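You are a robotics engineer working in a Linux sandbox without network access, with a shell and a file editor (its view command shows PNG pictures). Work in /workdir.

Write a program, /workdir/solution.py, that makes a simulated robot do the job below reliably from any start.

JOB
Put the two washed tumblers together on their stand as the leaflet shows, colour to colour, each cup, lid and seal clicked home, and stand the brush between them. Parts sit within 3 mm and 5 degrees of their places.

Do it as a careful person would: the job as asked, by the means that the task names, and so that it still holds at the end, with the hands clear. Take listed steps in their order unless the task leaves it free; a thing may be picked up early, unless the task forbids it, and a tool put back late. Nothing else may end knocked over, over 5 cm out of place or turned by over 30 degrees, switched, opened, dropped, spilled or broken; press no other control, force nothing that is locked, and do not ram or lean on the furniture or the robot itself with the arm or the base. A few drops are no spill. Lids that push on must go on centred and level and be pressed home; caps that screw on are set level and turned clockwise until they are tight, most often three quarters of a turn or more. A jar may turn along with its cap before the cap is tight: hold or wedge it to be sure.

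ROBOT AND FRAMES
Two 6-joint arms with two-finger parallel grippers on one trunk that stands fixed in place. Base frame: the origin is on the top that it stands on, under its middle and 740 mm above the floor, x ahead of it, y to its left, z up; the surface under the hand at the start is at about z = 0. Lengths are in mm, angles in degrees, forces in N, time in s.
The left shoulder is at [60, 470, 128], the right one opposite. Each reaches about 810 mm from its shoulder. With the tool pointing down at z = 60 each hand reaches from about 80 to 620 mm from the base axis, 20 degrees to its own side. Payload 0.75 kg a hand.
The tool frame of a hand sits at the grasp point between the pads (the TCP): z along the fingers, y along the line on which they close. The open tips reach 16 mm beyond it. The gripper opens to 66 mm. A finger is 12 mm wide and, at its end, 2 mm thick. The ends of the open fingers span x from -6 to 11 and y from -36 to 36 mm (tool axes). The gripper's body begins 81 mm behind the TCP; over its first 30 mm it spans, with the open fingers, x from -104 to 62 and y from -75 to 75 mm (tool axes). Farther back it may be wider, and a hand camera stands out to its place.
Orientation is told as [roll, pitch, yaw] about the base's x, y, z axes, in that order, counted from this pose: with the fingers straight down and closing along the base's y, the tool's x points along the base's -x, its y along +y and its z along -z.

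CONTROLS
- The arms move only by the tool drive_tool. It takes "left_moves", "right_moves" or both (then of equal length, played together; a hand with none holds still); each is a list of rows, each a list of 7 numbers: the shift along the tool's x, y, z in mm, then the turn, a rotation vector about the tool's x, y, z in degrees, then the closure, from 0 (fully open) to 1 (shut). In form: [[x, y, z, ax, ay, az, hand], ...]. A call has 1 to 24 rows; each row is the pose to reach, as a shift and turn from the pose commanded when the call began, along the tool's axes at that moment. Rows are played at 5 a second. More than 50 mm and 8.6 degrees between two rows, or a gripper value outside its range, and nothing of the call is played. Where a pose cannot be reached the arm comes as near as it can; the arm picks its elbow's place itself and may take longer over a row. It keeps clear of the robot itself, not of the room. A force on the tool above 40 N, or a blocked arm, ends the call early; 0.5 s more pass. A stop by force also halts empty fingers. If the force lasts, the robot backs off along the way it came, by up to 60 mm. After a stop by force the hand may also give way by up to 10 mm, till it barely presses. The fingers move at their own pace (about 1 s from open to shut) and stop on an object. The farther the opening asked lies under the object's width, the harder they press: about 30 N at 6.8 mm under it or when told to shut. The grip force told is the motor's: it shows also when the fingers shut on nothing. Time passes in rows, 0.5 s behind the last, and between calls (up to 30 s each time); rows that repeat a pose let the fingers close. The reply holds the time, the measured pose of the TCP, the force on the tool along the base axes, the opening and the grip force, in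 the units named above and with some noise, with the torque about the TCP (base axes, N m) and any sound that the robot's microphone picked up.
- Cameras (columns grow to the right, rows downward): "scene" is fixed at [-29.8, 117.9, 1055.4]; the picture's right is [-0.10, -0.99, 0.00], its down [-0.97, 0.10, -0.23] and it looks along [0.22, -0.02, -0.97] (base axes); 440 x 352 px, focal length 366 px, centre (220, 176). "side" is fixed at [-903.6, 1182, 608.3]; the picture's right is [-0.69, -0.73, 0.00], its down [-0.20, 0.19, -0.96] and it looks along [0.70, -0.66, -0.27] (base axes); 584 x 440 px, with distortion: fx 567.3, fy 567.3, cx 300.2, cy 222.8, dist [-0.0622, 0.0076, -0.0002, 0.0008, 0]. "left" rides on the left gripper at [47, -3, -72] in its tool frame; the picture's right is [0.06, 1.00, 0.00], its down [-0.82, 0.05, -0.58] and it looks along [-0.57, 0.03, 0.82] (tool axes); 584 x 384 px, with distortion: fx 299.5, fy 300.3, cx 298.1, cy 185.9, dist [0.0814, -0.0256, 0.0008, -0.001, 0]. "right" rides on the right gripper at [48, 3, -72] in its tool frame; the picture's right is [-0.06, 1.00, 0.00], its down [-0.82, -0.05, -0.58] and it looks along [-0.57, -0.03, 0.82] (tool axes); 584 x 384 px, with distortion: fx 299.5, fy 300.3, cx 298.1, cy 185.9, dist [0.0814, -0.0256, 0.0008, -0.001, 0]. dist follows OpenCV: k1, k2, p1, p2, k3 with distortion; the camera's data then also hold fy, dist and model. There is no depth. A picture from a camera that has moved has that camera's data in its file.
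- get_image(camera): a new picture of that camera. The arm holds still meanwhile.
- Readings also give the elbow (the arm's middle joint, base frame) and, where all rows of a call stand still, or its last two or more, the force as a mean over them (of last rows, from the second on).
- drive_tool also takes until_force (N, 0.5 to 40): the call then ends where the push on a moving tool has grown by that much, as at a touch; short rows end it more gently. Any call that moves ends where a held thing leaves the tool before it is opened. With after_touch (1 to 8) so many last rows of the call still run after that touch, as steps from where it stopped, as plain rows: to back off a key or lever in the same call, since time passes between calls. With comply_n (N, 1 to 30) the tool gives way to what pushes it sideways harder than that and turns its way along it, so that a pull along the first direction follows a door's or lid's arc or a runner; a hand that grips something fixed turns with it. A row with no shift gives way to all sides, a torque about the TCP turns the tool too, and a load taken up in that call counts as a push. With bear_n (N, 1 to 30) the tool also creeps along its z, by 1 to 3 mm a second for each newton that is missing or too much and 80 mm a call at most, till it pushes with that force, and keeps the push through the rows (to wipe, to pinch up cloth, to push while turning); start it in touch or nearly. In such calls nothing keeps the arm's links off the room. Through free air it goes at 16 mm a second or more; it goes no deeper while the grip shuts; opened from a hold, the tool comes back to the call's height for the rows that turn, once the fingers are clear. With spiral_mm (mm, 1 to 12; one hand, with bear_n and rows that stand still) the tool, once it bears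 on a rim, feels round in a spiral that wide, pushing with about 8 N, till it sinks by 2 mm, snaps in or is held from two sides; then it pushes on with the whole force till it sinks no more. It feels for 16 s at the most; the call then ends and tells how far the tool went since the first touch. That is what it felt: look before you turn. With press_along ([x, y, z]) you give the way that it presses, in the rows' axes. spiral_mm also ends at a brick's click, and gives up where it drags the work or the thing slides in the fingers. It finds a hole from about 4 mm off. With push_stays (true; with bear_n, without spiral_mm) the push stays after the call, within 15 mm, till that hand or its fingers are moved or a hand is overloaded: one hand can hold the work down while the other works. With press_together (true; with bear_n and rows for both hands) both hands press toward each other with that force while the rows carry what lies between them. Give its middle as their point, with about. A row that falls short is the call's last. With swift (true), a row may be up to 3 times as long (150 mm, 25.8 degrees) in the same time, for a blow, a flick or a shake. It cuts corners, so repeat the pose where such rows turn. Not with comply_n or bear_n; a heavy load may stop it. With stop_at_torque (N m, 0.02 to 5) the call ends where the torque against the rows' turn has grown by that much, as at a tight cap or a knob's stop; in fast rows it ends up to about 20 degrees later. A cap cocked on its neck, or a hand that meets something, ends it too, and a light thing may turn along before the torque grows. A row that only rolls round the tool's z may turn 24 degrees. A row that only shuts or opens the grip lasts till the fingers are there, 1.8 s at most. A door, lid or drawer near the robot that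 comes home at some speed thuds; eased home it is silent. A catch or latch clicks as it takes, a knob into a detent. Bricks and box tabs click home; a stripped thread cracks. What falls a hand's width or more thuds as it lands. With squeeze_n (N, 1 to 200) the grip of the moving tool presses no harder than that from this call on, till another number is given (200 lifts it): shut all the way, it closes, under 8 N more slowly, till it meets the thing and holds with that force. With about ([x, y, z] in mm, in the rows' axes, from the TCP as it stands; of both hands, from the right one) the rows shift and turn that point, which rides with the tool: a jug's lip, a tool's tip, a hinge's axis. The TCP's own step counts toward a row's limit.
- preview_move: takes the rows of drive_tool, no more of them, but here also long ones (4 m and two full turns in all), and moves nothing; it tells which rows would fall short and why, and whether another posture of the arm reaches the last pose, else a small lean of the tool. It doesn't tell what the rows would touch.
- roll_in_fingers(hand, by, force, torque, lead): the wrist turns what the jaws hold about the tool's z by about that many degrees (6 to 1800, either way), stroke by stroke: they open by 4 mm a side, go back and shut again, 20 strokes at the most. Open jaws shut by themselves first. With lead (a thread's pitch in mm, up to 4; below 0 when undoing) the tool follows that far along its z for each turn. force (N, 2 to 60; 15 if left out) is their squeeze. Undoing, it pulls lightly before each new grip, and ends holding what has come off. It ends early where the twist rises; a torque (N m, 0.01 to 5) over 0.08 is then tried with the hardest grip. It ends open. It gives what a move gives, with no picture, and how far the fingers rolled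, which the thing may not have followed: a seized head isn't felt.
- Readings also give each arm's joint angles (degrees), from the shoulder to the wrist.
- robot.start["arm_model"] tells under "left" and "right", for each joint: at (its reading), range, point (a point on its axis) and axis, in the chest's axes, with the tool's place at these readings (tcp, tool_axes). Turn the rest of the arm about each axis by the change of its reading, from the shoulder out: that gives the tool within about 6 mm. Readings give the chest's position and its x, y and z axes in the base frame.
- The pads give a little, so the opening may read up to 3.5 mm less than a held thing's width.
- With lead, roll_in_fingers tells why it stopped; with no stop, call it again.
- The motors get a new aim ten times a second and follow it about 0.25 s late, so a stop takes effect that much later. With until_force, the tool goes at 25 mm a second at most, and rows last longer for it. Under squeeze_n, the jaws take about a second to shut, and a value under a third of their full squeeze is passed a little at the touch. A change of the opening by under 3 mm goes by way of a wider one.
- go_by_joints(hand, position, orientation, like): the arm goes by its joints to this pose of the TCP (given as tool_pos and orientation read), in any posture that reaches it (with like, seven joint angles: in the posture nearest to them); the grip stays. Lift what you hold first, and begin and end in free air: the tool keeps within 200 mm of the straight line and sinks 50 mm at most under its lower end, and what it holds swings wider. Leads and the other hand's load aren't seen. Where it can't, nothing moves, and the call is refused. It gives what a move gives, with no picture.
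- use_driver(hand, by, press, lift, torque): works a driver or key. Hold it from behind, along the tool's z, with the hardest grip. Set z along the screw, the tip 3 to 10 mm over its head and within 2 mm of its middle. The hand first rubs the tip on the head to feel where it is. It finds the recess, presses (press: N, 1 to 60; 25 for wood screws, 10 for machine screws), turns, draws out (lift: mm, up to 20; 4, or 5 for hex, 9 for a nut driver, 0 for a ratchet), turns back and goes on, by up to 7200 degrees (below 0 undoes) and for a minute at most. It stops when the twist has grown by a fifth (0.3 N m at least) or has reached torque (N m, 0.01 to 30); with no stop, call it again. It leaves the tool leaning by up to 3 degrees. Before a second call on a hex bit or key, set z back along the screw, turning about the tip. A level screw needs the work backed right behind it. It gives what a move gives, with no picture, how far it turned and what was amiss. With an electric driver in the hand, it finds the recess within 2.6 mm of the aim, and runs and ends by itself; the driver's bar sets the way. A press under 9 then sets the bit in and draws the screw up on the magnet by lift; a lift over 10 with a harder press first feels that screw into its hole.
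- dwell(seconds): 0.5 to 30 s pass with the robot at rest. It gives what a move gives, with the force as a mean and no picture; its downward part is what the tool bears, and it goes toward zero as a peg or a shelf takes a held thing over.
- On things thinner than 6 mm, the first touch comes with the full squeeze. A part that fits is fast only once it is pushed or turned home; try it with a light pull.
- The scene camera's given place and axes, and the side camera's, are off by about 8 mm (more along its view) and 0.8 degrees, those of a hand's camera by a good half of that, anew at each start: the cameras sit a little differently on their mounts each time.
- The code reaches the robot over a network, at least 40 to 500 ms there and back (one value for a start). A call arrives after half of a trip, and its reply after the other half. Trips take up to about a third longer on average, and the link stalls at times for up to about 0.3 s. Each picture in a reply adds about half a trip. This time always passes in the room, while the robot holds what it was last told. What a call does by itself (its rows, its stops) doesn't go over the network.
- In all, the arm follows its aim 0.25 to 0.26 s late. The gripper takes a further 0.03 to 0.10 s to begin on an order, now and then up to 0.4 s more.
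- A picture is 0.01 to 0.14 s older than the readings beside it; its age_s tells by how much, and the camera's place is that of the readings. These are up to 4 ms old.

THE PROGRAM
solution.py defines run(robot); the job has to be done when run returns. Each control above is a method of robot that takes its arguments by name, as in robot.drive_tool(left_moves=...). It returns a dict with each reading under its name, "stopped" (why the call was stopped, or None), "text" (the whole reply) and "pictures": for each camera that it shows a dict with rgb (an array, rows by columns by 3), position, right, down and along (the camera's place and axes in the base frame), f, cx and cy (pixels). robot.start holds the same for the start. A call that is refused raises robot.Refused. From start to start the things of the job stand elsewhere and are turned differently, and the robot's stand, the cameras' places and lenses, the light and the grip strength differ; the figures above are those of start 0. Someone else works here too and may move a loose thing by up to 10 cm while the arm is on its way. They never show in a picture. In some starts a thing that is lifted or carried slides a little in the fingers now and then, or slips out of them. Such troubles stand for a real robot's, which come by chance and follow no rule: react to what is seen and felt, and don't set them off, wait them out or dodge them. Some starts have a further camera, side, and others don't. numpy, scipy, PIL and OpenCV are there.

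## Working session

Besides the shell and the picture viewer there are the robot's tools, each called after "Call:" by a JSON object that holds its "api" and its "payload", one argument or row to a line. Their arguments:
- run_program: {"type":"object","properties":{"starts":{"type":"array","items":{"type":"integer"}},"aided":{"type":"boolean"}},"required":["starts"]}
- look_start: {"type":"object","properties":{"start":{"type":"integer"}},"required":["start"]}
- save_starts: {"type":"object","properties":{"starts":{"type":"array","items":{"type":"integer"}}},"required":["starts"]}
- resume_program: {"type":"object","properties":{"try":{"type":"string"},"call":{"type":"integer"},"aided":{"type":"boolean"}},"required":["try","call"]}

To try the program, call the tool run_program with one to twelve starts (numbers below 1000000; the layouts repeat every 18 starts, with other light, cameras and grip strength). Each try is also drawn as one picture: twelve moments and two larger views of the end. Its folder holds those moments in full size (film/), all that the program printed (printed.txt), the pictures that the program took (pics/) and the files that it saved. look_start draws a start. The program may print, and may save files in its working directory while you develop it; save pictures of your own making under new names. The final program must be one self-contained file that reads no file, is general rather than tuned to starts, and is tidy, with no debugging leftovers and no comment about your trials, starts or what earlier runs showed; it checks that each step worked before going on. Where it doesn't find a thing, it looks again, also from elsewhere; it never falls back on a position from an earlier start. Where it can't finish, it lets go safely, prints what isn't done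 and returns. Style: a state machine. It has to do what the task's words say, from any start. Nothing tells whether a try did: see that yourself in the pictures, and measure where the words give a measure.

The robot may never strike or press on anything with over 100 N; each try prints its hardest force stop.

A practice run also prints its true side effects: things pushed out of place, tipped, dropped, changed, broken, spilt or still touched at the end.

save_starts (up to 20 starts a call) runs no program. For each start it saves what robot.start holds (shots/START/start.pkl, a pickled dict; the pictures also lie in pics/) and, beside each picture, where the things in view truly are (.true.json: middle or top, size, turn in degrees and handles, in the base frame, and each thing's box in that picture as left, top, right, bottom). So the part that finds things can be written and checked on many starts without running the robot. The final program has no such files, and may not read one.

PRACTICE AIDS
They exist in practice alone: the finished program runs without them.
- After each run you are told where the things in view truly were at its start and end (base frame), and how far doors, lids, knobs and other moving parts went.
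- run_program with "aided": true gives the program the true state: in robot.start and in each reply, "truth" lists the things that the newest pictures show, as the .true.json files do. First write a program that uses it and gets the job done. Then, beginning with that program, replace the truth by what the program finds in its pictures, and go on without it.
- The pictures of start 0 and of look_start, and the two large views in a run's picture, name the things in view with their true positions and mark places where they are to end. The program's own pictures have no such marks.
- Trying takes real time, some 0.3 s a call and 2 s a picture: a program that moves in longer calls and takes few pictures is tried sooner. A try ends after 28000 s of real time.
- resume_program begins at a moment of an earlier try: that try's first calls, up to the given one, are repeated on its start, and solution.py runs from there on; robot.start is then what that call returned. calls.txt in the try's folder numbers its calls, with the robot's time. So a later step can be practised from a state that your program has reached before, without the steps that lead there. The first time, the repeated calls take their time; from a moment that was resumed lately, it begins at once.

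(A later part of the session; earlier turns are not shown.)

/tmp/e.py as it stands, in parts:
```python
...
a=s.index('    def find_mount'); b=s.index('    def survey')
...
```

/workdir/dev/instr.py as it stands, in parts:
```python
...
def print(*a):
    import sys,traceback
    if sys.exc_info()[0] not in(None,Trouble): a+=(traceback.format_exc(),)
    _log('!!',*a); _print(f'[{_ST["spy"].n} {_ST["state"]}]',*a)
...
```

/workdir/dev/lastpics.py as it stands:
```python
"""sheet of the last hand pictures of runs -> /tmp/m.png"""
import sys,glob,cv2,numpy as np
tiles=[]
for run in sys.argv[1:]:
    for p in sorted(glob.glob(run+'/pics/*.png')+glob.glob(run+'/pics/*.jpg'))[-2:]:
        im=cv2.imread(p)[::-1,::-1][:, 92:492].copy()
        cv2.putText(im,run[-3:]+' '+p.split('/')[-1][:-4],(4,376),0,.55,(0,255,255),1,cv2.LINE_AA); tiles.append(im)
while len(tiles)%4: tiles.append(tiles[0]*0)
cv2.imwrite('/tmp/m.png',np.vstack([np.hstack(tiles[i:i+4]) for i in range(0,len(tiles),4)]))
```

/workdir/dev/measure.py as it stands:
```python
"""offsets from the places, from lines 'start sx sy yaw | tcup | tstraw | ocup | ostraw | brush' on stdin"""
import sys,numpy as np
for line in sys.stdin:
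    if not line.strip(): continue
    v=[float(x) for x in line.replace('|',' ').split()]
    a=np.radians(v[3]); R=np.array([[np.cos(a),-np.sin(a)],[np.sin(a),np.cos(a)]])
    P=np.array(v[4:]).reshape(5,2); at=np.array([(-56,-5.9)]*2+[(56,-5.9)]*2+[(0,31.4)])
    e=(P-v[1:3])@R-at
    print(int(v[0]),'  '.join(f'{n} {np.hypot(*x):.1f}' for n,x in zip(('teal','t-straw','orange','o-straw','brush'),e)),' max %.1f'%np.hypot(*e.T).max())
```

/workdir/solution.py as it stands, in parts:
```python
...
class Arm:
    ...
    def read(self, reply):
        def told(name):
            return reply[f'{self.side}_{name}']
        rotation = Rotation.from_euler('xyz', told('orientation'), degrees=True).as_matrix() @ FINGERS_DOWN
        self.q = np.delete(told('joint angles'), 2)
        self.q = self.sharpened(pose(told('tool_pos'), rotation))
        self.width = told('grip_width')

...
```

```bash
cd /workdir; grep -n -i -E "open\(|pickle|truth|imwrite|\.load|\.save|debug|todo|trial|start [0-9]|run [0-9]|time\.sleep" solution.py; echo "--prints"; grep -n "print(" solution.py; echo "--head"; sed -n 1,40p solution.py; python3 - <<'EOF'
import ast,re
src=open('/workdir/solution.py').read(); tree=ast.parse(src)
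names=[n.name for n in ast.walk(tree) if isinstance(n,(ast.FunctionDef,ast.ClassDef))]
names+=[a.asname or a.name for n in ast.walk(tree) if isinstance(n,(ast.Import,ast.ImportFrom)) for a in n.names]
print('unused:',[n for n in names if len(re.findall(r'\b'+re.escape(n)+r'\b',src))<2])
EOF
```

```text
--prints
1865:                print(f'{state.__name__} ({self.part.name}): {trouble}')
1869:        print('Not done: ' + ', '.join(undone) if undone else 'All parts are in their places.')
--head
"""Puts two tumblers together on their stand, colour to colour, and stands the brush between them.

The hands' cameras find the things by fitting their outlines, and one Kalman filter follows the things and the
errors of the soft arms. The class Job is the state machine. For each part, in the leaflet's order, it goes through
    choose, prepare, approach, grasp, lift, carry, aim, insert, release, check
with the other hand watching. A part that is gone leads to search or hunt, one that has not clicked to tighten,
a rod (straw or brush) to gauge and, if it leans, to straighten, and any trouble to recover.
Lengths are in mm, angles in degrees, forces in N.
"""
import contextlib
import copy
import functools
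import itertools
import re
from dataclasses import dataclass, replace

import cv2
import numpy as np
from scipy.sparse.csgraph import dijkstra
from scipy.spatial.distance import cdist
from scipy.spatial.transform import Rotation

# ---------------------------------------------------------------- geometry

UP = np.array([0., 0., 1.])
FINGERS_DOWN = np.diag([-1., 1., -1.])


def unit(v):
    return v / np.maximum(np.linalg.norm(v, axis=-1, keepdims=True), 1e-9)


def turn(axis, degrees):
    """Rotation matrix about coordinate axis 0, 1 or 2."""
    c, s = np.cos(np.radians(degrees)), np.sin(np.radians(degrees))
    i, j = (axis + 1) % 3, (axis + 2) % 3
    m = np.eye(3)
    m[i, i], m[i, j], m[j, i], m[j, j] = c, -s, s, c
    return m

unused: []
```

Call:
{"api": "run_program", "payload": {
  "starts": [323,324,325,326,327,328,329,330,331,332,333,334]
}}

```text
start 323: the program ran to its end; ended at 666 s after 460 calls; force stops 0; side effects: none; picture: runs/046_start323/film.png
truly, at the start (base frame, mm): tumbler stand middle [361.0, -7.0, 29.0], turned -2.0 degrees; teal silicone boot middle [287.0, -159.0, 15.0], turned 150.0 degrees; teal straw middle [315.0, -450.0, 18.0], turned -88.0 degrees; orange silicone boot middle [85.0, 52.0, 15.0], turned -1.0 degrees; orange straw middle [312.0, -362.0, 18.0], turned -88.0 degrees; straw brush middle [332.0, -405.0, 19.0], turned -88.0 degrees; teal tumbler middle [370.0, 116.0, 53.0], turned -110.0 degrees; teal tumbler lid middle [248.0, 245.0, 11.0], turned 174.0 degrees; teal straw seal middle [484.0, 305.0, 10.0], turned -103.0 degrees; orange tumbler middle [464.0, 230.0, 53.0], turned -101.0 degrees; orange tumbler lid middle [416.0, -217.0, 11.0], turned 160.0 degrees; orange straw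 seal middle [387.0, -302.0, 10.0], turned -84.0 degrees; leaflet middle [598.0, -33.0, 133.0], turned -90.0 degrees; straw rest middle [313.0, -406.0, 10.0], turned -88.0 degrees
truly, at the end (base frame, mm): tumbler stand middle [361.0, -6.0, 29.0], turned -2.0 degrees; teal silicone boot middle [305.0, -10.0, 27.0], turned 148.0 degrees; teal straw middle [305.0, -10.0, 106.0], turned -48.0 degrees; orange silicone boot middle [416.0, -15.0, 27.0], turned -113.0 degrees; orange straw middle [416.0, -16.0, 106.0], turned -119.0 degrees; straw brush middle [363.0, 26.0, 99.0], turned -18.0 degrees; teal tumbler middle [305.0, -10.0, 69.0], turned -113.0 degrees; teal tumbler lid middle [305.0, -10.0, 123.0], turned 130.0 degrees; teal straw seal middle [305.0, -10.0, 136.0], turned -164.0 degrees; orange tumbler middle [416.0, -15.0, 69.0], turned -135.0 degrees; orange tumbler lid middle [416.0, -15.0, 123.0], turned 176.0 degrees; orange straw seal middle [416.0, -15.0, 136.0], turned -98.0 degrees; straw rest middle [313.0, -406.0, 10.0], turned -88.0 degrees
aim (teal lid): the left hand does not come to rest at its goal
aim (teal straw): it has swung in the fingers
carry (orange straw): stopped in row 3 (right hand): the held thing left the tool; the commanded pose is now the measured one
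All parts are in their places.

start 324: the program ran to its end; ended at 591 s after 409 calls; force stops 0; side effects: none; picture: runs/046_start324/film.png
truly, at the start (base frame, mm): tumbler stand middle [353.0, 74.0, 29.0], turned -50.0 degrees; teal silicone boot middle [298.0, -89.0, 15.0], turned -76.0 degrees; teal straw middle [210.0, -365.0, 18.0], turned -122.0 degrees; orange silicone boot middle [132.0, 203.0, 15.0], turned -135.0 degrees; orange straw middle [257.0, -291.0, 18.0], turned -122.0 degrees; straw brush middle [250.0, -338.0, 19.0], turned -122.0 degrees; teal tumbler middle [428.0, 236.0, 53.0], turned -112.0 degrees; teal tumbler lid middle [247.0, 300.0, 11.0], turned -122.0 degrees; teal straw seal middle [335.0, 431.0, 10.0], turned -68.0 degrees; orange tumbler middle [494.0, 338.0, 53.0], turned 115.0 degrees; orange tumbler lid middle [430.0, -142.0, 11.0], turned -68.0 degrees; orange straw seal middle [354.0, -186.0, 10.0], turned -101.0 degrees; leaflet middle [583.0, 49.0, 133.0], turned -90.0 degrees; straw rest middle [233.0, -328.0, 10.0], turned -122.0 degrees
truly, at the end (base frame, mm): tumbler stand middle [353.0, 73.0, 29.0], turned -50.0 degrees; teal silicone boot middle [313.0, 113.0, 27.0], turned -67.0 degrees; teal straw middle [313.0, 113.0, 106.0], turned -15.0 degrees; orange silicone boot middle [384.0, 27.0, 27.0], turned -127.0 degrees; orange straw middle [384.0, 27.0, 106.0], turned 14.0 degrees; straw brush middle [377.0, 92.0, 99.0], turned -59.0 degrees; teal tumbler middle [313.0, 113.0, 69.0], turned -131.0 degrees; teal tumbler lid middle [313.0, 113.0, 123.0], turned -146.0 degrees; teal straw seal middle [313.0, 113.0, 136.0], turned -115.0 degrees; orange tumbler middle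 [384.0, 27.0, 69.0], turned 63.0 degrees; orange tumbler lid middle [384.0, 27.0, 123.0], turned -56.0 degrees; orange straw seal middle [384.0, 27.0, 136.0], turned -78.0 degrees; straw rest middle [233.0, -328.0, 10.0], turned -122.0 degrees
All parts are in their places.

start 325: the program ran to its end; ended at 711 s after 462 calls; force stops 0; side effects: none; picture: runs/046_start325/film.png
truly, at the start (base frame, mm): tumbler stand middle [316.0, 58.0, 29.0], turned -94.0 degrees; teal silicone boot middle [131.0, -65.0, 15.0], turned 16.0 degrees; teal straw middle [270.0, -389.0, 18.0], turned -72.0 degrees; orange silicone boot middle [435.0, -24.0, 15.0], turned -132.0 degrees; orange straw middle [242.0, -306.0, 18.0], turned -72.0 degrees; straw brush middle [274.0, -341.0, 19.0], turned -72.0 degrees; teal tumbler middle [437.0, 196.0, 53.0], turned -122.0 degrees; teal tumbler lid middle [176.0, 207.0, 11.0], turned -137.0 degrees; teal straw seal middle [358.0, 337.0, 10.0], turned 15.0 degrees; orange tumbler middle [459.0, 292.0, 53.0], turned -91.0 degrees; orange tumbler lid middle [408.0, -189.0, 11.0], turned 67.0 degrees; orange straw seal middle [346.0, -102.0, 10.0], turned -141.0 degrees; leaflet middle [613.0, 54.0, 133.0], turned -91.0 degrees; straw rest middle [256.0, -348.0, 10.0], turned -72.0 degrees
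truly, at the end (base frame, mm): tumbler stand middle [316.0, 58.0, 29.0], turned -94.0 degrees; teal silicone boot middle [315.0, 113.0, 27.0], turned 41.0 degrees; teal straw middle [315.0, 114.0, 106.0], turned -30.0 degrees; orange silicone boot middle [306.0, 2.0, 27.0], turned -126.0 degrees; orange straw middle [306.0, 2.0, 106.0], turned 14.0 degrees; straw brush middle [347.0, 55.0, 99.0], turned 8.0 degrees; teal tumbler middle [315.0, 113.0, 69.0], turned -117.0 degrees; teal tumbler lid middle [315.0, 113.0, 123.0], turned -121.0 degrees; teal straw seal middle [315.0, 113.0, 136.0], turned -8.0 degrees; orange tumbler middle [306.0, 2.0, 69.0], turned -128.0 degrees; orange tumbler lid middle [306.0, 2.0, 123.0], turned 77.0 degrees; orange straw seal middle [306.0, 2.0, 136.0], turned -137.0 degrees; straw rest middle [255.0, -347.0, 10.0], turned -72.0 degrees
insert (orange boot): it does not go in
insert (orange boot): it does not go in
All parts are in their places.

start 326: the program ran to its end; ended at 583 s after 428 calls; force stops 0; side effects: none; picture: runs/046_start326/film.png
truly, at the start (base frame, mm): tumbler stand middle [341.0, -94.0, 29.0], turned -83.0 degrees; teal silicone boot middle [175.0, -191.0, 15.0], turned 94.0 degrees; teal straw middle [350.0, -470.0, 18.0], turned -69.0 degrees; orange silicone boot middle [473.0, -90.0, 15.0], turned 58.0 degrees; orange straw middle [318.0, -388.0, 18.0], turned -69.0 degrees; straw brush middle [351.0, -421.0, 19.0], turned -69.0 degrees; teal tumbler middle [464.0, 44.0, 53.0], turned -105.0 degrees; teal tumbler lid middle [162.0, 142.0, 11.0], turned 127.0 degrees; teal straw seal middle [483.0, 251.0, 10.0], turned -101.0 degrees; orange tumbler middle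 [334.0, 124.0, 53.0], turned -77.0 degrees; orange tumbler lid middle [400.0, -266.0, 11.0], turned -86.0 degrees; orange straw seal middle [282.0, -256.0, 10.0], turned -47.0 degrees; straw rest middle [334.0, -429.0, 10.0], turned -69.0 degrees; leaflet middle [624.0, -70.0, 133.0], turned -90.0 degrees
truly, at the end (base frame, mm): tumbler stand middle [341.0, -94.0, 29.0], turned -83.0 degrees; teal silicone boot middle [329.0, -40.0, 27.0], turned 113.0 degrees; teal straw middle [330.0, -39.0, 106.0], turned -89.0 degrees; orange silicone boot middle [343.0, -150.0, 27.0], turned 72.0 degrees; orange straw middle [342.0, -151.0, 106.0], turned -73.0 degrees; straw brush middle [373.0, -90.0, 99.0], turned 32.0 degrees; teal tumbler middle [329.0, -40.0, 69.0], turned -111.0 degrees; teal tumbler lid middle [329.0, -40.0, 123.0], turned 104.0 degrees; teal straw seal middle [329.0, -40.0, 136.0], turned -134.0 degrees; orange tumbler middle [343.0, -150.0, 69.0], turned -95.0 degrees; orange tumbler lid middle [343.0, -150.0, 123.0], turned -65.0 degrees; orange straw seal middle [343.0, -150.0, 136.0], turned -22.0 degrees; straw rest middle [334.0, -429.0, 10.0], turned -69.0 degrees
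All parts are in their places.

start 327: the program ran to its end; ended at 616 s after 431 calls; force stops 0; side effects: none; picture: runs/046_start327/film.png
truly, at the start (base frame, mm): tumbler stand middle [366.0, -106.0, 29.0], turned -91.0 degrees; teal silicone boot middle [474.0, -108.0, 15.0], turned -2.0 degrees; teal straw middle [360.0, -507.0, 18.0], turned -78.0 degrees; orange silicone boot middle [270.0, 22.0, 15.0], turned -95.0 degrees; orange straw middle [341.0, -421.0, 18.0], turned -78.0 degrees; straw brush middle [369.0, -459.0, 19.0], turned -78.0 degrees; teal tumbler middle [453.0, 48.0, 53.0], turned -78.0 degrees; teal tumbler lid middle [229.0, 192.0, 11.0], turned -86.0 degrees; teal straw seal middle [355.0, 295.0, 10.0], turned -100.0 degrees; orange tumbler middle [479.0, 160.0, 53.0], turned 64.0 degrees; orange tumbler lid middle [443.0, -304.0, 11.0], turned -102.0 degrees; orange straw seal middle [285.0, -305.0, 10.0], turned -99.0 degrees; leaflet middle [627.0, -140.0, 133.0], turned -89.0 degrees; straw rest middle [350.0, -464.0, 10.0], turned -78.0 degrees
truly, at the end (base frame, mm): tumbler stand middle [366.0, -106.0, 29.0], turned -91.0 degrees; teal silicone boot middle [360.0, -50.0, 27.0], turned -71.0 degrees; teal straw middle [360.0, -50.0, 106.0], turned -87.0 degrees; orange silicone boot middle [359.0, -162.0, 27.0], turned -122.0 degrees; orange straw middle [359.0, -161.0, 106.0], turned -90.0 degrees; straw brush middle [397.0, -106.0, 99.0], turned 16.0 degrees; teal tumbler middle [360.0, -50.0, 69.0], turned -93.0 degrees; teal tumbler lid middle [360.0, -50.0, 123.0], turned -88.0 degrees; teal straw seal middle [360.0, -50.0, 136.0], turned -117.0 degrees; orange tumbler middle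 [359.0, -162.0, 69.0], turned -10.0 degrees; orange tumbler lid middle [359.0, -162.0, 123.0], turned -83.0 degrees; orange straw seal middle [359.0, -162.0, 136.0], turned -86.0 degrees; straw rest middle [350.0, -464.0, 10.0], turned -78.0 degrees
All parts are in their places.

start 328: the program ran to its end; ended at 670 s after 436 calls; force stops 0; side effects: none; picture: runs/046_start328/film.png
truly, at the start (base frame, mm): tumbler stand middle [312.0, -128.0, 29.0], turned -24.0 degrees; teal silicone boot middle [125.0, -285.0, 15.0], turned 172.0 degrees; teal straw middle [315.0, -511.0, 18.0], turned -52.0 degrees; orange silicone boot middle [121.0, -192.0, 15.0], turned -33.0 degrees; orange straw middle [262.0, -441.0, 18.0], turned -52.0 degrees; straw brush middle [303.0, -464.0, 19.0], turned -52.0 degrees; teal tumbler middle [335.0, 38.0, 53.0], turned -85.0 degrees; teal tumbler lid middle [215.0, 151.0, 11.0], turned 11.0 degrees; teal straw seal middle [231.0, 287.0, 10.0], turned -108.0 degrees; orange tumbler middle [376.0, 184.0, 53.0], turned -70.0 degrees; orange tumbler lid middle [385.0, -328.0, 11.0], turned -94.0 degrees; orange straw seal middle [262.0, -335.0, 10.0], turned -97.0 degrees; leaflet middle [558.0, -109.0, 133.0], turned -93.0 degrees; straw rest middle [288.0, -476.0, 10.0], turned -52.0 degrees
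truly, at the end (base frame, mm): tumbler stand middle [312.0, -128.0, 29.0], turned -24.0 degrees; teal silicone boot middle [259.0, -111.0, 27.0], turned 141.0 degrees; teal straw middle [259.0, -110.0, 106.0], turned -74.0 degrees; orange silicone boot middle [361.0, -155.0, 27.0], turned -17.0 degrees; orange straw middle [361.0, -155.0, 106.0], turned 14.0 degrees; straw brush middle [325.0, -100.0, 99.0], turned -152.0 degrees; teal tumbler middle [259.0, -111.0, 69.0], turned -83.0 degrees; teal tumbler lid middle [259.0, -111.0, 123.0], turned 0.0 degrees; teal straw seal middle [259.0, -111.0, 136.0], turned 121.0 degrees; orange tumbler middle [361.0, -155.0, 69.0], turned -126.0 degrees; orange tumbler lid middle [361.0, -155.0, 123.0], turned -10.0 degrees; orange straw seal middle [361.0, -155.0, 136.0], turned -81.0 degrees; straw rest middle [287.0, -475.0, 10.0], turned -52.0 degrees
All parts are in their places.

start 329: the program ran to its end; ended at 723 s after 431 calls; force stops 0; side effects: none; picture: runs/046_start329/film.png
truly, at the start (base frame, mm): tumbler stand middle [352.0, -117.0, 29.0], turned 0.0 degrees; teal silicone boot middle [166.0, 22.0, 15.0], turned 12.0 degrees; teal straw middle [294.0, -453.0, 18.0], turned -120.0 degrees; orange silicone boot middle [200.0, 247.0, 15.0], turned -120.0 degrees; orange straw middle [338.0, -377.0, 18.0], turned -120.0 degrees; straw brush middle [333.0, -424.0, 19.0], turned -120.0 degrees; teal tumbler middle [309.0, 9.0, 53.0], turned -108.0 degrees; teal tumbler lid middle [393.0, 102.0, 11.0], turned 115.0 degrees; teal straw seal middle [304.0, 140.0, 10.0], turned 73.0 degrees; orange tumbler middle [495.0, 209.0, 53.0], turned -62.0 degrees; orange tumbler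 lid middle [414.0, -269.0, 11.0], turned -88.0 degrees; orange straw seal middle [270.0, -269.0, 10.0], turned -82.0 degrees; leaflet middle [587.0, -75.0, 133.0], turned -90.0 degrees; straw rest middle [316.0, -415.0, 10.0], turned -120.0 degrees
truly, at the end (base frame, mm): tumbler stand middle [352.0, -116.0, 29.0], turned 0.0 degrees; teal silicone boot middle [296.0, -123.0, 27.0], turned -2.0 degrees; teal straw middle [297.0, -123.0, 106.0], turned 0.0 degrees; orange silicone boot middle [408.0, -123.0, 27.0], turned -116.0 degrees; orange straw middle [408.0, -122.0, 106.0], turned 16.0 degrees; straw brush middle [351.0, -85.0, 99.0], turned -21.0 degrees; teal tumbler middle [296.0, -123.0, 69.0], turned -116.0 degrees; teal tumbler lid middle [296.0, -123.0, 123.0], turned 110.0 degrees; teal straw seal middle [296.0, -123.0, 136.0], turned 57.0 degrees; orange tumbler middle [408.0, -123.0, 69.0], turned -61.0 degrees; orange tumbler lid middle [408.0, -123.0, 123.0], turned -13.0 degrees; orange straw seal middle [408.0, -123.0, 136.0], turned -73.0 degrees; straw rest middle [316.0, -416.0, 10.0], turned -120.0 degrees
approach (orange lid): it is not where it was
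All parts are in their places.

start 330: the program ran to its end; ended at 661 s after 493 calls; force stops 0; side effects: none; picture: runs/046_start330/film.png
truly, at the start (base frame, mm): tumbler stand middle [282.0, -56.0, 29.0], turned 83.0 degrees; teal silicone boot middle [151.0, -254.0, 15.0], turned 86.0 degrees; teal straw middle [312.0, -445.0, 18.0], turned -59.0 degrees; orange silicone boot middle [96.0, 127.0, 15.0], turned 59.0 degrees; orange straw middle [266.0, -370.0, 18.0], turned -59.0 degrees; straw brush middle [305.0, -397.0, 19.0], turned -59.0 degrees; teal tumbler middle [285.0, 183.0, 53.0], turned -122.0 degrees; teal tumbler lid middle [155.0, 256.0, 11.0], turned -86.0 degrees; teal straw seal middle [188.0, 384.0, 10.0], turned 137.0 degrees; orange tumbler middle [315.0, 285.0, 53.0], turned -71.0 degrees; orange tumbler lid middle [319.0, -259.0, 11.0], turned -73.0 degrees; orange straw seal middle [234.0, -237.0, 10.0], turned -96.0 degrees; leaflet middle [487.0, 8.0, 133.0], turned -92.0 degrees; straw rest middle [289.0, -408.0, 10.0], turned -59.0 degrees
truly, at the end (base frame, mm): tumbler stand middle [282.0, -56.0, 29.0], turned 83.0 degrees; teal silicone boot middle [281.0, -113.0, 27.0], turned 103.0 degrees; teal straw middle [282.0, -113.0, 106.0], turned -78.0 degrees; orange silicone boot middle [295.0, -1.0, 27.0], turned 28.0 degrees; orange straw middle [294.0, 0.0, 106.0], turned -42.0 degrees; straw brush middle [251.0, -53.0, 99.0], turned -93.0 degrees; teal tumbler middle [281.0, -113.0, 69.0], turned -146.0 degrees; teal tumbler lid middle [281.0, -113.0, 123.0], turned 17.0 degrees; teal straw seal middle [281.0, -113.0, 136.0], turned -27.0 degrees; orange tumbler middle [295.0, -1.0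, 69.0], turned -107.0 degrees; orange tumbler lid middle [295.0, -1.0, 123.0], turned -78.0 degrees; orange straw seal middle [295.0, -1.0, 136.0], turned -59.0 degrees; straw rest middle [289.0, -408.0, 10.0], turned -59.0 degrees
grasp (teal seal): out of reach
All parts are in their places.

start 331: the program ran to its end; ended at 807 s after 483 calls; force stops 0; side effects: none; picture: runs/046_start331/film.png
truly, at the start (base frame, mm): tumbler stand middle [298.0, -117.0, 29.0], turned -93.0 degrees; teal silicone boot middle [148.0, -237.0, 15.0], turned 152.0 degrees; teal straw middle [332.0, -520.0, 18.0], turned -97.0 degrees; orange silicone boot middle [446.0, 235.0, 15.0], turned 136.0 degrees; orange straw middle [343.0, -433.0, 18.0], turned -97.0 degrees; straw brush middle [357.0, -478.0, 19.0], turned -97.0 degrees; teal tumbler middle [283.0, 70.0, 53.0], turned -86.0 degrees; teal tumbler lid middle [180.0, 50.0, 11.0], turned -116.0 degrees; teal straw seal middle [290.0, 229.0, 10.0], turned 38.0 degrees; orange tumbler middle [485.0, 120.0, 53.0], turned -87.0 degrees; orange tumbler lid middle [373.0, -330.0, 11.0], turned -98.0 degrees; orange straw seal middle [402.0, -246.0, 10.0], turned -81.0 degrees; leaflet middle [540.0, -148.0, 133.0], turned -92.0 degrees; straw rest middle [338.0, -477.0, 10.0], turned -97.0 degrees
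truly, at the end (base frame, mm): tumbler stand middle [298.0, -117.0, 29.0], turned -93.0 degrees; teal silicone boot middle [295.0, -61.0, 27.0], turned 139.0 degrees; teal straw middle [294.0, -61.0, 106.0], turned -90.0 degrees; orange silicone boot middle [289.0, -173.0, 27.0], turned 54.0 degrees; orange straw middle [290.0, -173.0, 106.0], turned 30.0 degrees; straw brush middle [328.0, -118.0, 99.0], turned 11.0 degrees; teal tumbler middle [295.0, -61.0, 69.0], turned -98.0 degrees; teal tumbler lid middle [295.0, -61.0, 123.0], turned -142.0 degrees; teal straw seal middle [295.0, -61.0, 136.0], turned 8.0 degrees; orange tumbler middle [289.0, -173.0, 69.0], turned -150.0 degrees; orange tumbler lid middle [289.0, -173.0, 123.0], turned -78.0 degrees; orange straw seal middle [289.0, -173.0, 136.0], turned 157.0 degrees; straw rest middle [337.0, -477.0, 10.0], turned -97.0 degrees; leaflet middle [540.0, -148.0, 133.0], turned -92.0 degrees
approach (orange cup): it is not where it was
All parts are in their places.

start 332: the program ran to its end; ended at 608 s after 429 calls; force stops 0; side effects: none; picture: runs/046_start332/film.png
truly, at the start (base frame, mm): tumbler stand middle [377.0, -157.0, 29.0], turned -172.0 degrees; teal silicone boot middle [150.0, -266.0, 15.0], turned 137.0 degrees; teal straw middle [272.0, -455.0, 18.0], turned -104.0 degrees; orange silicone boot middle [62.0, 127.0, 15.0], turned -26.0 degrees; orange straw middle [294.0, -370.0, 18.0], turned -104.0 degrees; straw brush middle [301.0, -416.0, 19.0], turned -104.0 degrees; teal tumbler middle [449.0, 34.0, 53.0], turned -104.0 degrees; teal tumbler lid middle [285.0, 169.0, 11.0], turned -49.0 degrees; teal straw seal middle [321.0, 284.0,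 10.0], turned -110.0 degrees; orange tumbler middle [402.0, 137.0, 53.0], turned -31.0 degrees; orange tumbler lid middle [439.0, -284.0, 11.0], turned -103.0 degrees; orange straw seal middle [347.0, -266.0, 10.0], turned -56.0 degrees; leaflet middle [607.0, -104.0, 133.0], turned -87.0 degrees; straw rest middle [283.0, -413.0, 10.0], turned -104.0 degrees
truly, at the end (base frame, mm): tumbler stand middle [377.0, -157.0, 29.0], turned -172.0 degrees; teal silicone boot middle [432.0, -143.0, 27.0], turned 129.0 degrees; teal straw middle [432.0, -144.0, 106.0], turned -104.0 degrees; orange silicone boot middle [321.0, -160.0, 27.0], turned -144.0 degrees; orange straw middle [320.0, -160.0, 106.0], turned -61.0 degrees; straw brush middle [382.0, -188.0, 99.0], turned -20.0 degrees; teal tumbler middle [432.0, -143.0, 69.0], turned -105.0 degrees; teal tumbler lid middle [432.0, -143.0, 123.0], turned -71.0 degrees; teal straw seal middle [432.0, -143.0, 136.0], turned 164.0 degrees; orange tumbler middle [321.0, -160.0, 69.0], turned -110.0 degrees; orange tumbler lid middle [321.0, -160.0, 123.0], turned -97.0 degrees; orange straw seal middle [321.0, -160.0, 136.0], turned 30.0 degrees; straw rest middle [283.0, -413.0, 10.0], turned -104.0 degrees
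All parts are in their places.

start 333: the program ran to its end; ended at 723 s after 465 calls; force stops 0; side effects: none; picture: runs/046_start333/film.png
truly, at the start (base frame, mm): tumbler stand middle [363.0, -80.0, 29.0], turned -76.0 degrees; teal silicone boot middle [428.0, -518.0, 15.0], turned 137.0 degrees; teal straw middle [324.0, -442.0, 18.0], turned -81.0 degrees; orange silicone boot middle [177.0, -24.0, 15.0], turned -64.0 degrees; orange straw middle [311.0, -355.0, 18.0], turned -81.0 degrees; straw brush middle [336.0, -395.0, 19.0], turned -81.0 degrees; teal tumbler middle [445.0, 148.0, 53.0], turned -7.0 degrees; teal tumbler lid middle [253.0, 187.0, 11.0], turned 73.0 degrees; teal straw seal middle [360.0, 279.0, 10.0], turned -89.0 degrees; orange tumbler middle [458.0, 234.0, 53.0], turned -77.0 degrees; orange tumbler lid middle [455.0, -284.0, 11.0], turned -131.0 degrees; orange straw seal middle [361.0, -247.0, 10.0], turned -53.0 degrees; leaflet middle [611.0, -60.0, 133.0], turned -90.0 degrees; straw rest middle [317.0, -399.0, 10.0], turned -81.0 degrees
truly, at the end (base frame, mm): tumbler stand middle [364.0, -80.0, 29.0], turned -76.0 degrees; teal silicone boot middle [344.0, -26.0, 27.0], turned 176.0 degrees; teal straw middle [345.0, -26.0, 106.0], turned -89.0 degrees; orange silicone boot middle [372.0, -135.0, 27.0], turned -82.0 degrees; orange straw middle [372.0, -136.0, 106.0], turned 105.0 degrees; straw brush middle [395.0, -73.0, 99.0], turned -89.0 degrees; teal tumbler middle [344.0, -26.0, 69.0], turned 1.0 degrees; teal tumbler lid middle [344.0, -26.0, 123.0], turned 52.0 degrees; teal straw seal middle [344.0, -26.0, 136.0], turned -92.0 degrees; orange tumbler middle [372.0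, -135.0, 69.0], turned -166.0 degrees; orange tumbler lid middle [372.0, -135.0, 123.0], turned -55.0 degrees; orange straw seal middle [372.0, -135.0, 136.0], turned -47.0 degrees; straw rest middle [317.0, -399.0, 10.0], turned -81.0 degrees
carry (orange cup): stopped in row 10 (left hand): the held thing left the tool; the commanded pose is now the measured one
approach (teal lid): it is not where it was
carry (orange straw): stopped in row 22 (right hand): the held thing left the tool; the commanded pose is now the measured one
All parts are in their places.

start 334: the program ran to its end; ended at 655 s after 405 calls; force stops 0; side effects: none; picture: runs/046_start334/film.png
truly, at the start (base frame, mm): tumbler stand middle [309.0, -110.0, 29.0], turned 36.0 degrees; teal silicone boot middle [148.0, -319.0, 15.0], turned 32.0 degrees; teal straw middle [345.0, -490.0, 18.0], turned -97.0 degrees; orange silicone boot middle [117.0, -147.0, 15.0], turned -133.0 degrees; orange straw middle [356.0, -403.0, 18.0], turned -97.0 degrees; straw brush middle [370.0, -448.0, 19.0], turned -97.0 degrees; teal tumbler middle [352.0, 47.0, 53.0], turned -110.0 degrees; teal tumbler lid middle [144.0, 159.0, 11.0], turned 152.0 degrees; teal straw seal middle [248.0, 233.0, 10.0], turned 147.0 degrees; orange tumbler middle [418.0, 186.0, 53.0], turned 167.0 degrees; orange tumbler lid middle [384.0, -272.0, 11.0], turned -71.0 degrees; orange straw seal middle [251.0, -321.0, 10.0], turned -145.0 degrees; leaflet middle [565.0, -121.0, 133.0], turned -92.0 degrees; straw rest middle [351.0, -447.0, 10.0], turned -97.0 degrees
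truly, at the end (base frame, mm): tumbler stand middle [310.0, -110.0, 29.0], turned 36.0 degrees; teal silicone boot middle [269.0, -147.0, 27.0], turned 34.0 degrees; teal straw middle [269.0, -148.0, 106.0], turned -20.0 degrees; orange silicone boot middle [359.0, -81.0, 27.0], turned -169.0 degrees; orange straw middle [359.0, -82.0, 106.0], turned 30.0 degrees; straw brush middle [292.0, -86.0, 99.0], turned -103.0 degrees; teal tumbler middle [269.0, -147.0, 69.0], turned -112.0 degrees; teal tumbler lid middle [269.0, -147.0, 123.0], turned 124.0 degrees; teal straw seal middle [269.0, -147.0, 136.0], turned -147.0 degrees; orange tumbler middle [359.0, -81.0, 69.0], turned 144.0 degrees; orange tumbler lid middle [359.0, -81.0, 123.0], turned -43.0 degrees; orange straw seal middle [359.0, -81.0, 136.0], turned -129.0 degrees; straw rest middle [350.0, -446.0, 10.0], turned -97.0 degrees
All parts are in their places.
```

```bash
cd /workdir; cmp solution.py /tmp/solution_v16_clean.py && echo "solution.py = v16 clean"; python3 dev/measure.py <<'EOF'
323 361 -6 -2 | 305 -10 | 305 -10 | 416 -15 | 416 -16 | 363 26
324 353 73 -50 | 313 113 | 313 113 | 384 27 | 384 27 | 377 92
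325 316 58 -94 | 315 113 | 315 114 | 306 2 | 306 2 | 347 55
326 341 -94 -83 | 329 -40 | 330 -39 | 343 -150 | 342 -151 | 373 -90
327 366 -106 -91 | 360 -50 | 360 -50 | 359 -162 | 359 -161 | 397 -106
328 312 -128 -24 | 259 -111 | 259 -110 | 361 -155 | 361 -155 | 325 -100
329 352 -116 0 | 296 -123 | 297 -123 | 408 -123 | 408 -122 | 351 -85
330 282 -56 83 | 281 -113 | 282 -113 | 295 -1 | 294 0 | 251 -53
331 298 -117 -93 | 295 -61 | 294 -61 | 289 -173 | 290 -173 | 328 -118
332 377 -157 -172 | 432 -143 | 432 -144 | 321 -160 | 320 -160 | 382 -188
333 364 -80 -76 | 344 -26 | 345 -26 | 372 -135 | 372 -136 | 395 -73
334 310 -110 36 | 269 -147 | 269 -148 | 359 -81 | 359 -82 | 292 -86
EOF
python3 dev/lastpics.py runs/046_start*
```

```text
solution.py = v16 clean
323 teal 0.2  t-straw 0.2  orange 1.4  o-straw 2.3  brush 1.1  max 2.3
324 teal 1.0  t-straw 1.0  orange 0.8  o-straw 0.8  brush 1.2  max 1.2
325 teal 1.6  t-straw 1.0  orange 0.6  o-straw 0.6  brush 0.9  max 1.6
326 teal 1.1  t-straw 1.7  orange 1.1  o-straw 0.7  brush 0.9  max 1.7
327 teal 1.1  t-straw 1.1  orange 0.2  o-straw 0.9  brush 0.7  max 1.1
328 teal 0.7  t-straw 0.8  orange 1.2  o-straw 1.2  brush 0.7  max 1.2
329 teal 1.1  t-straw 1.5  orange 1.1  o-straw 0.1  brush 1.1  max 1.5
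330 teal 0.7  t-straw 1.2  orange 0.3  o-straw 1.3  brush 0.8  max 1.3
331 teal 0.2  t-straw 1.1  orange 0.4  o-straw 0.9  brush 1.5  max 1.5
332 teal 0.5  t-straw 0.7  orange 1.1  o-straw 1.3  brush 0.6  max 1.3
333 teal 1.3  t-straw 1.1  orange 0.8  o-straw 0.3  brush 0.8  max 1.3
334 teal 1.1  t-straw 0.9  orange 0.9  o-straw 0.3  brush 1.5  max 1.5
```

View /tmp/m.png

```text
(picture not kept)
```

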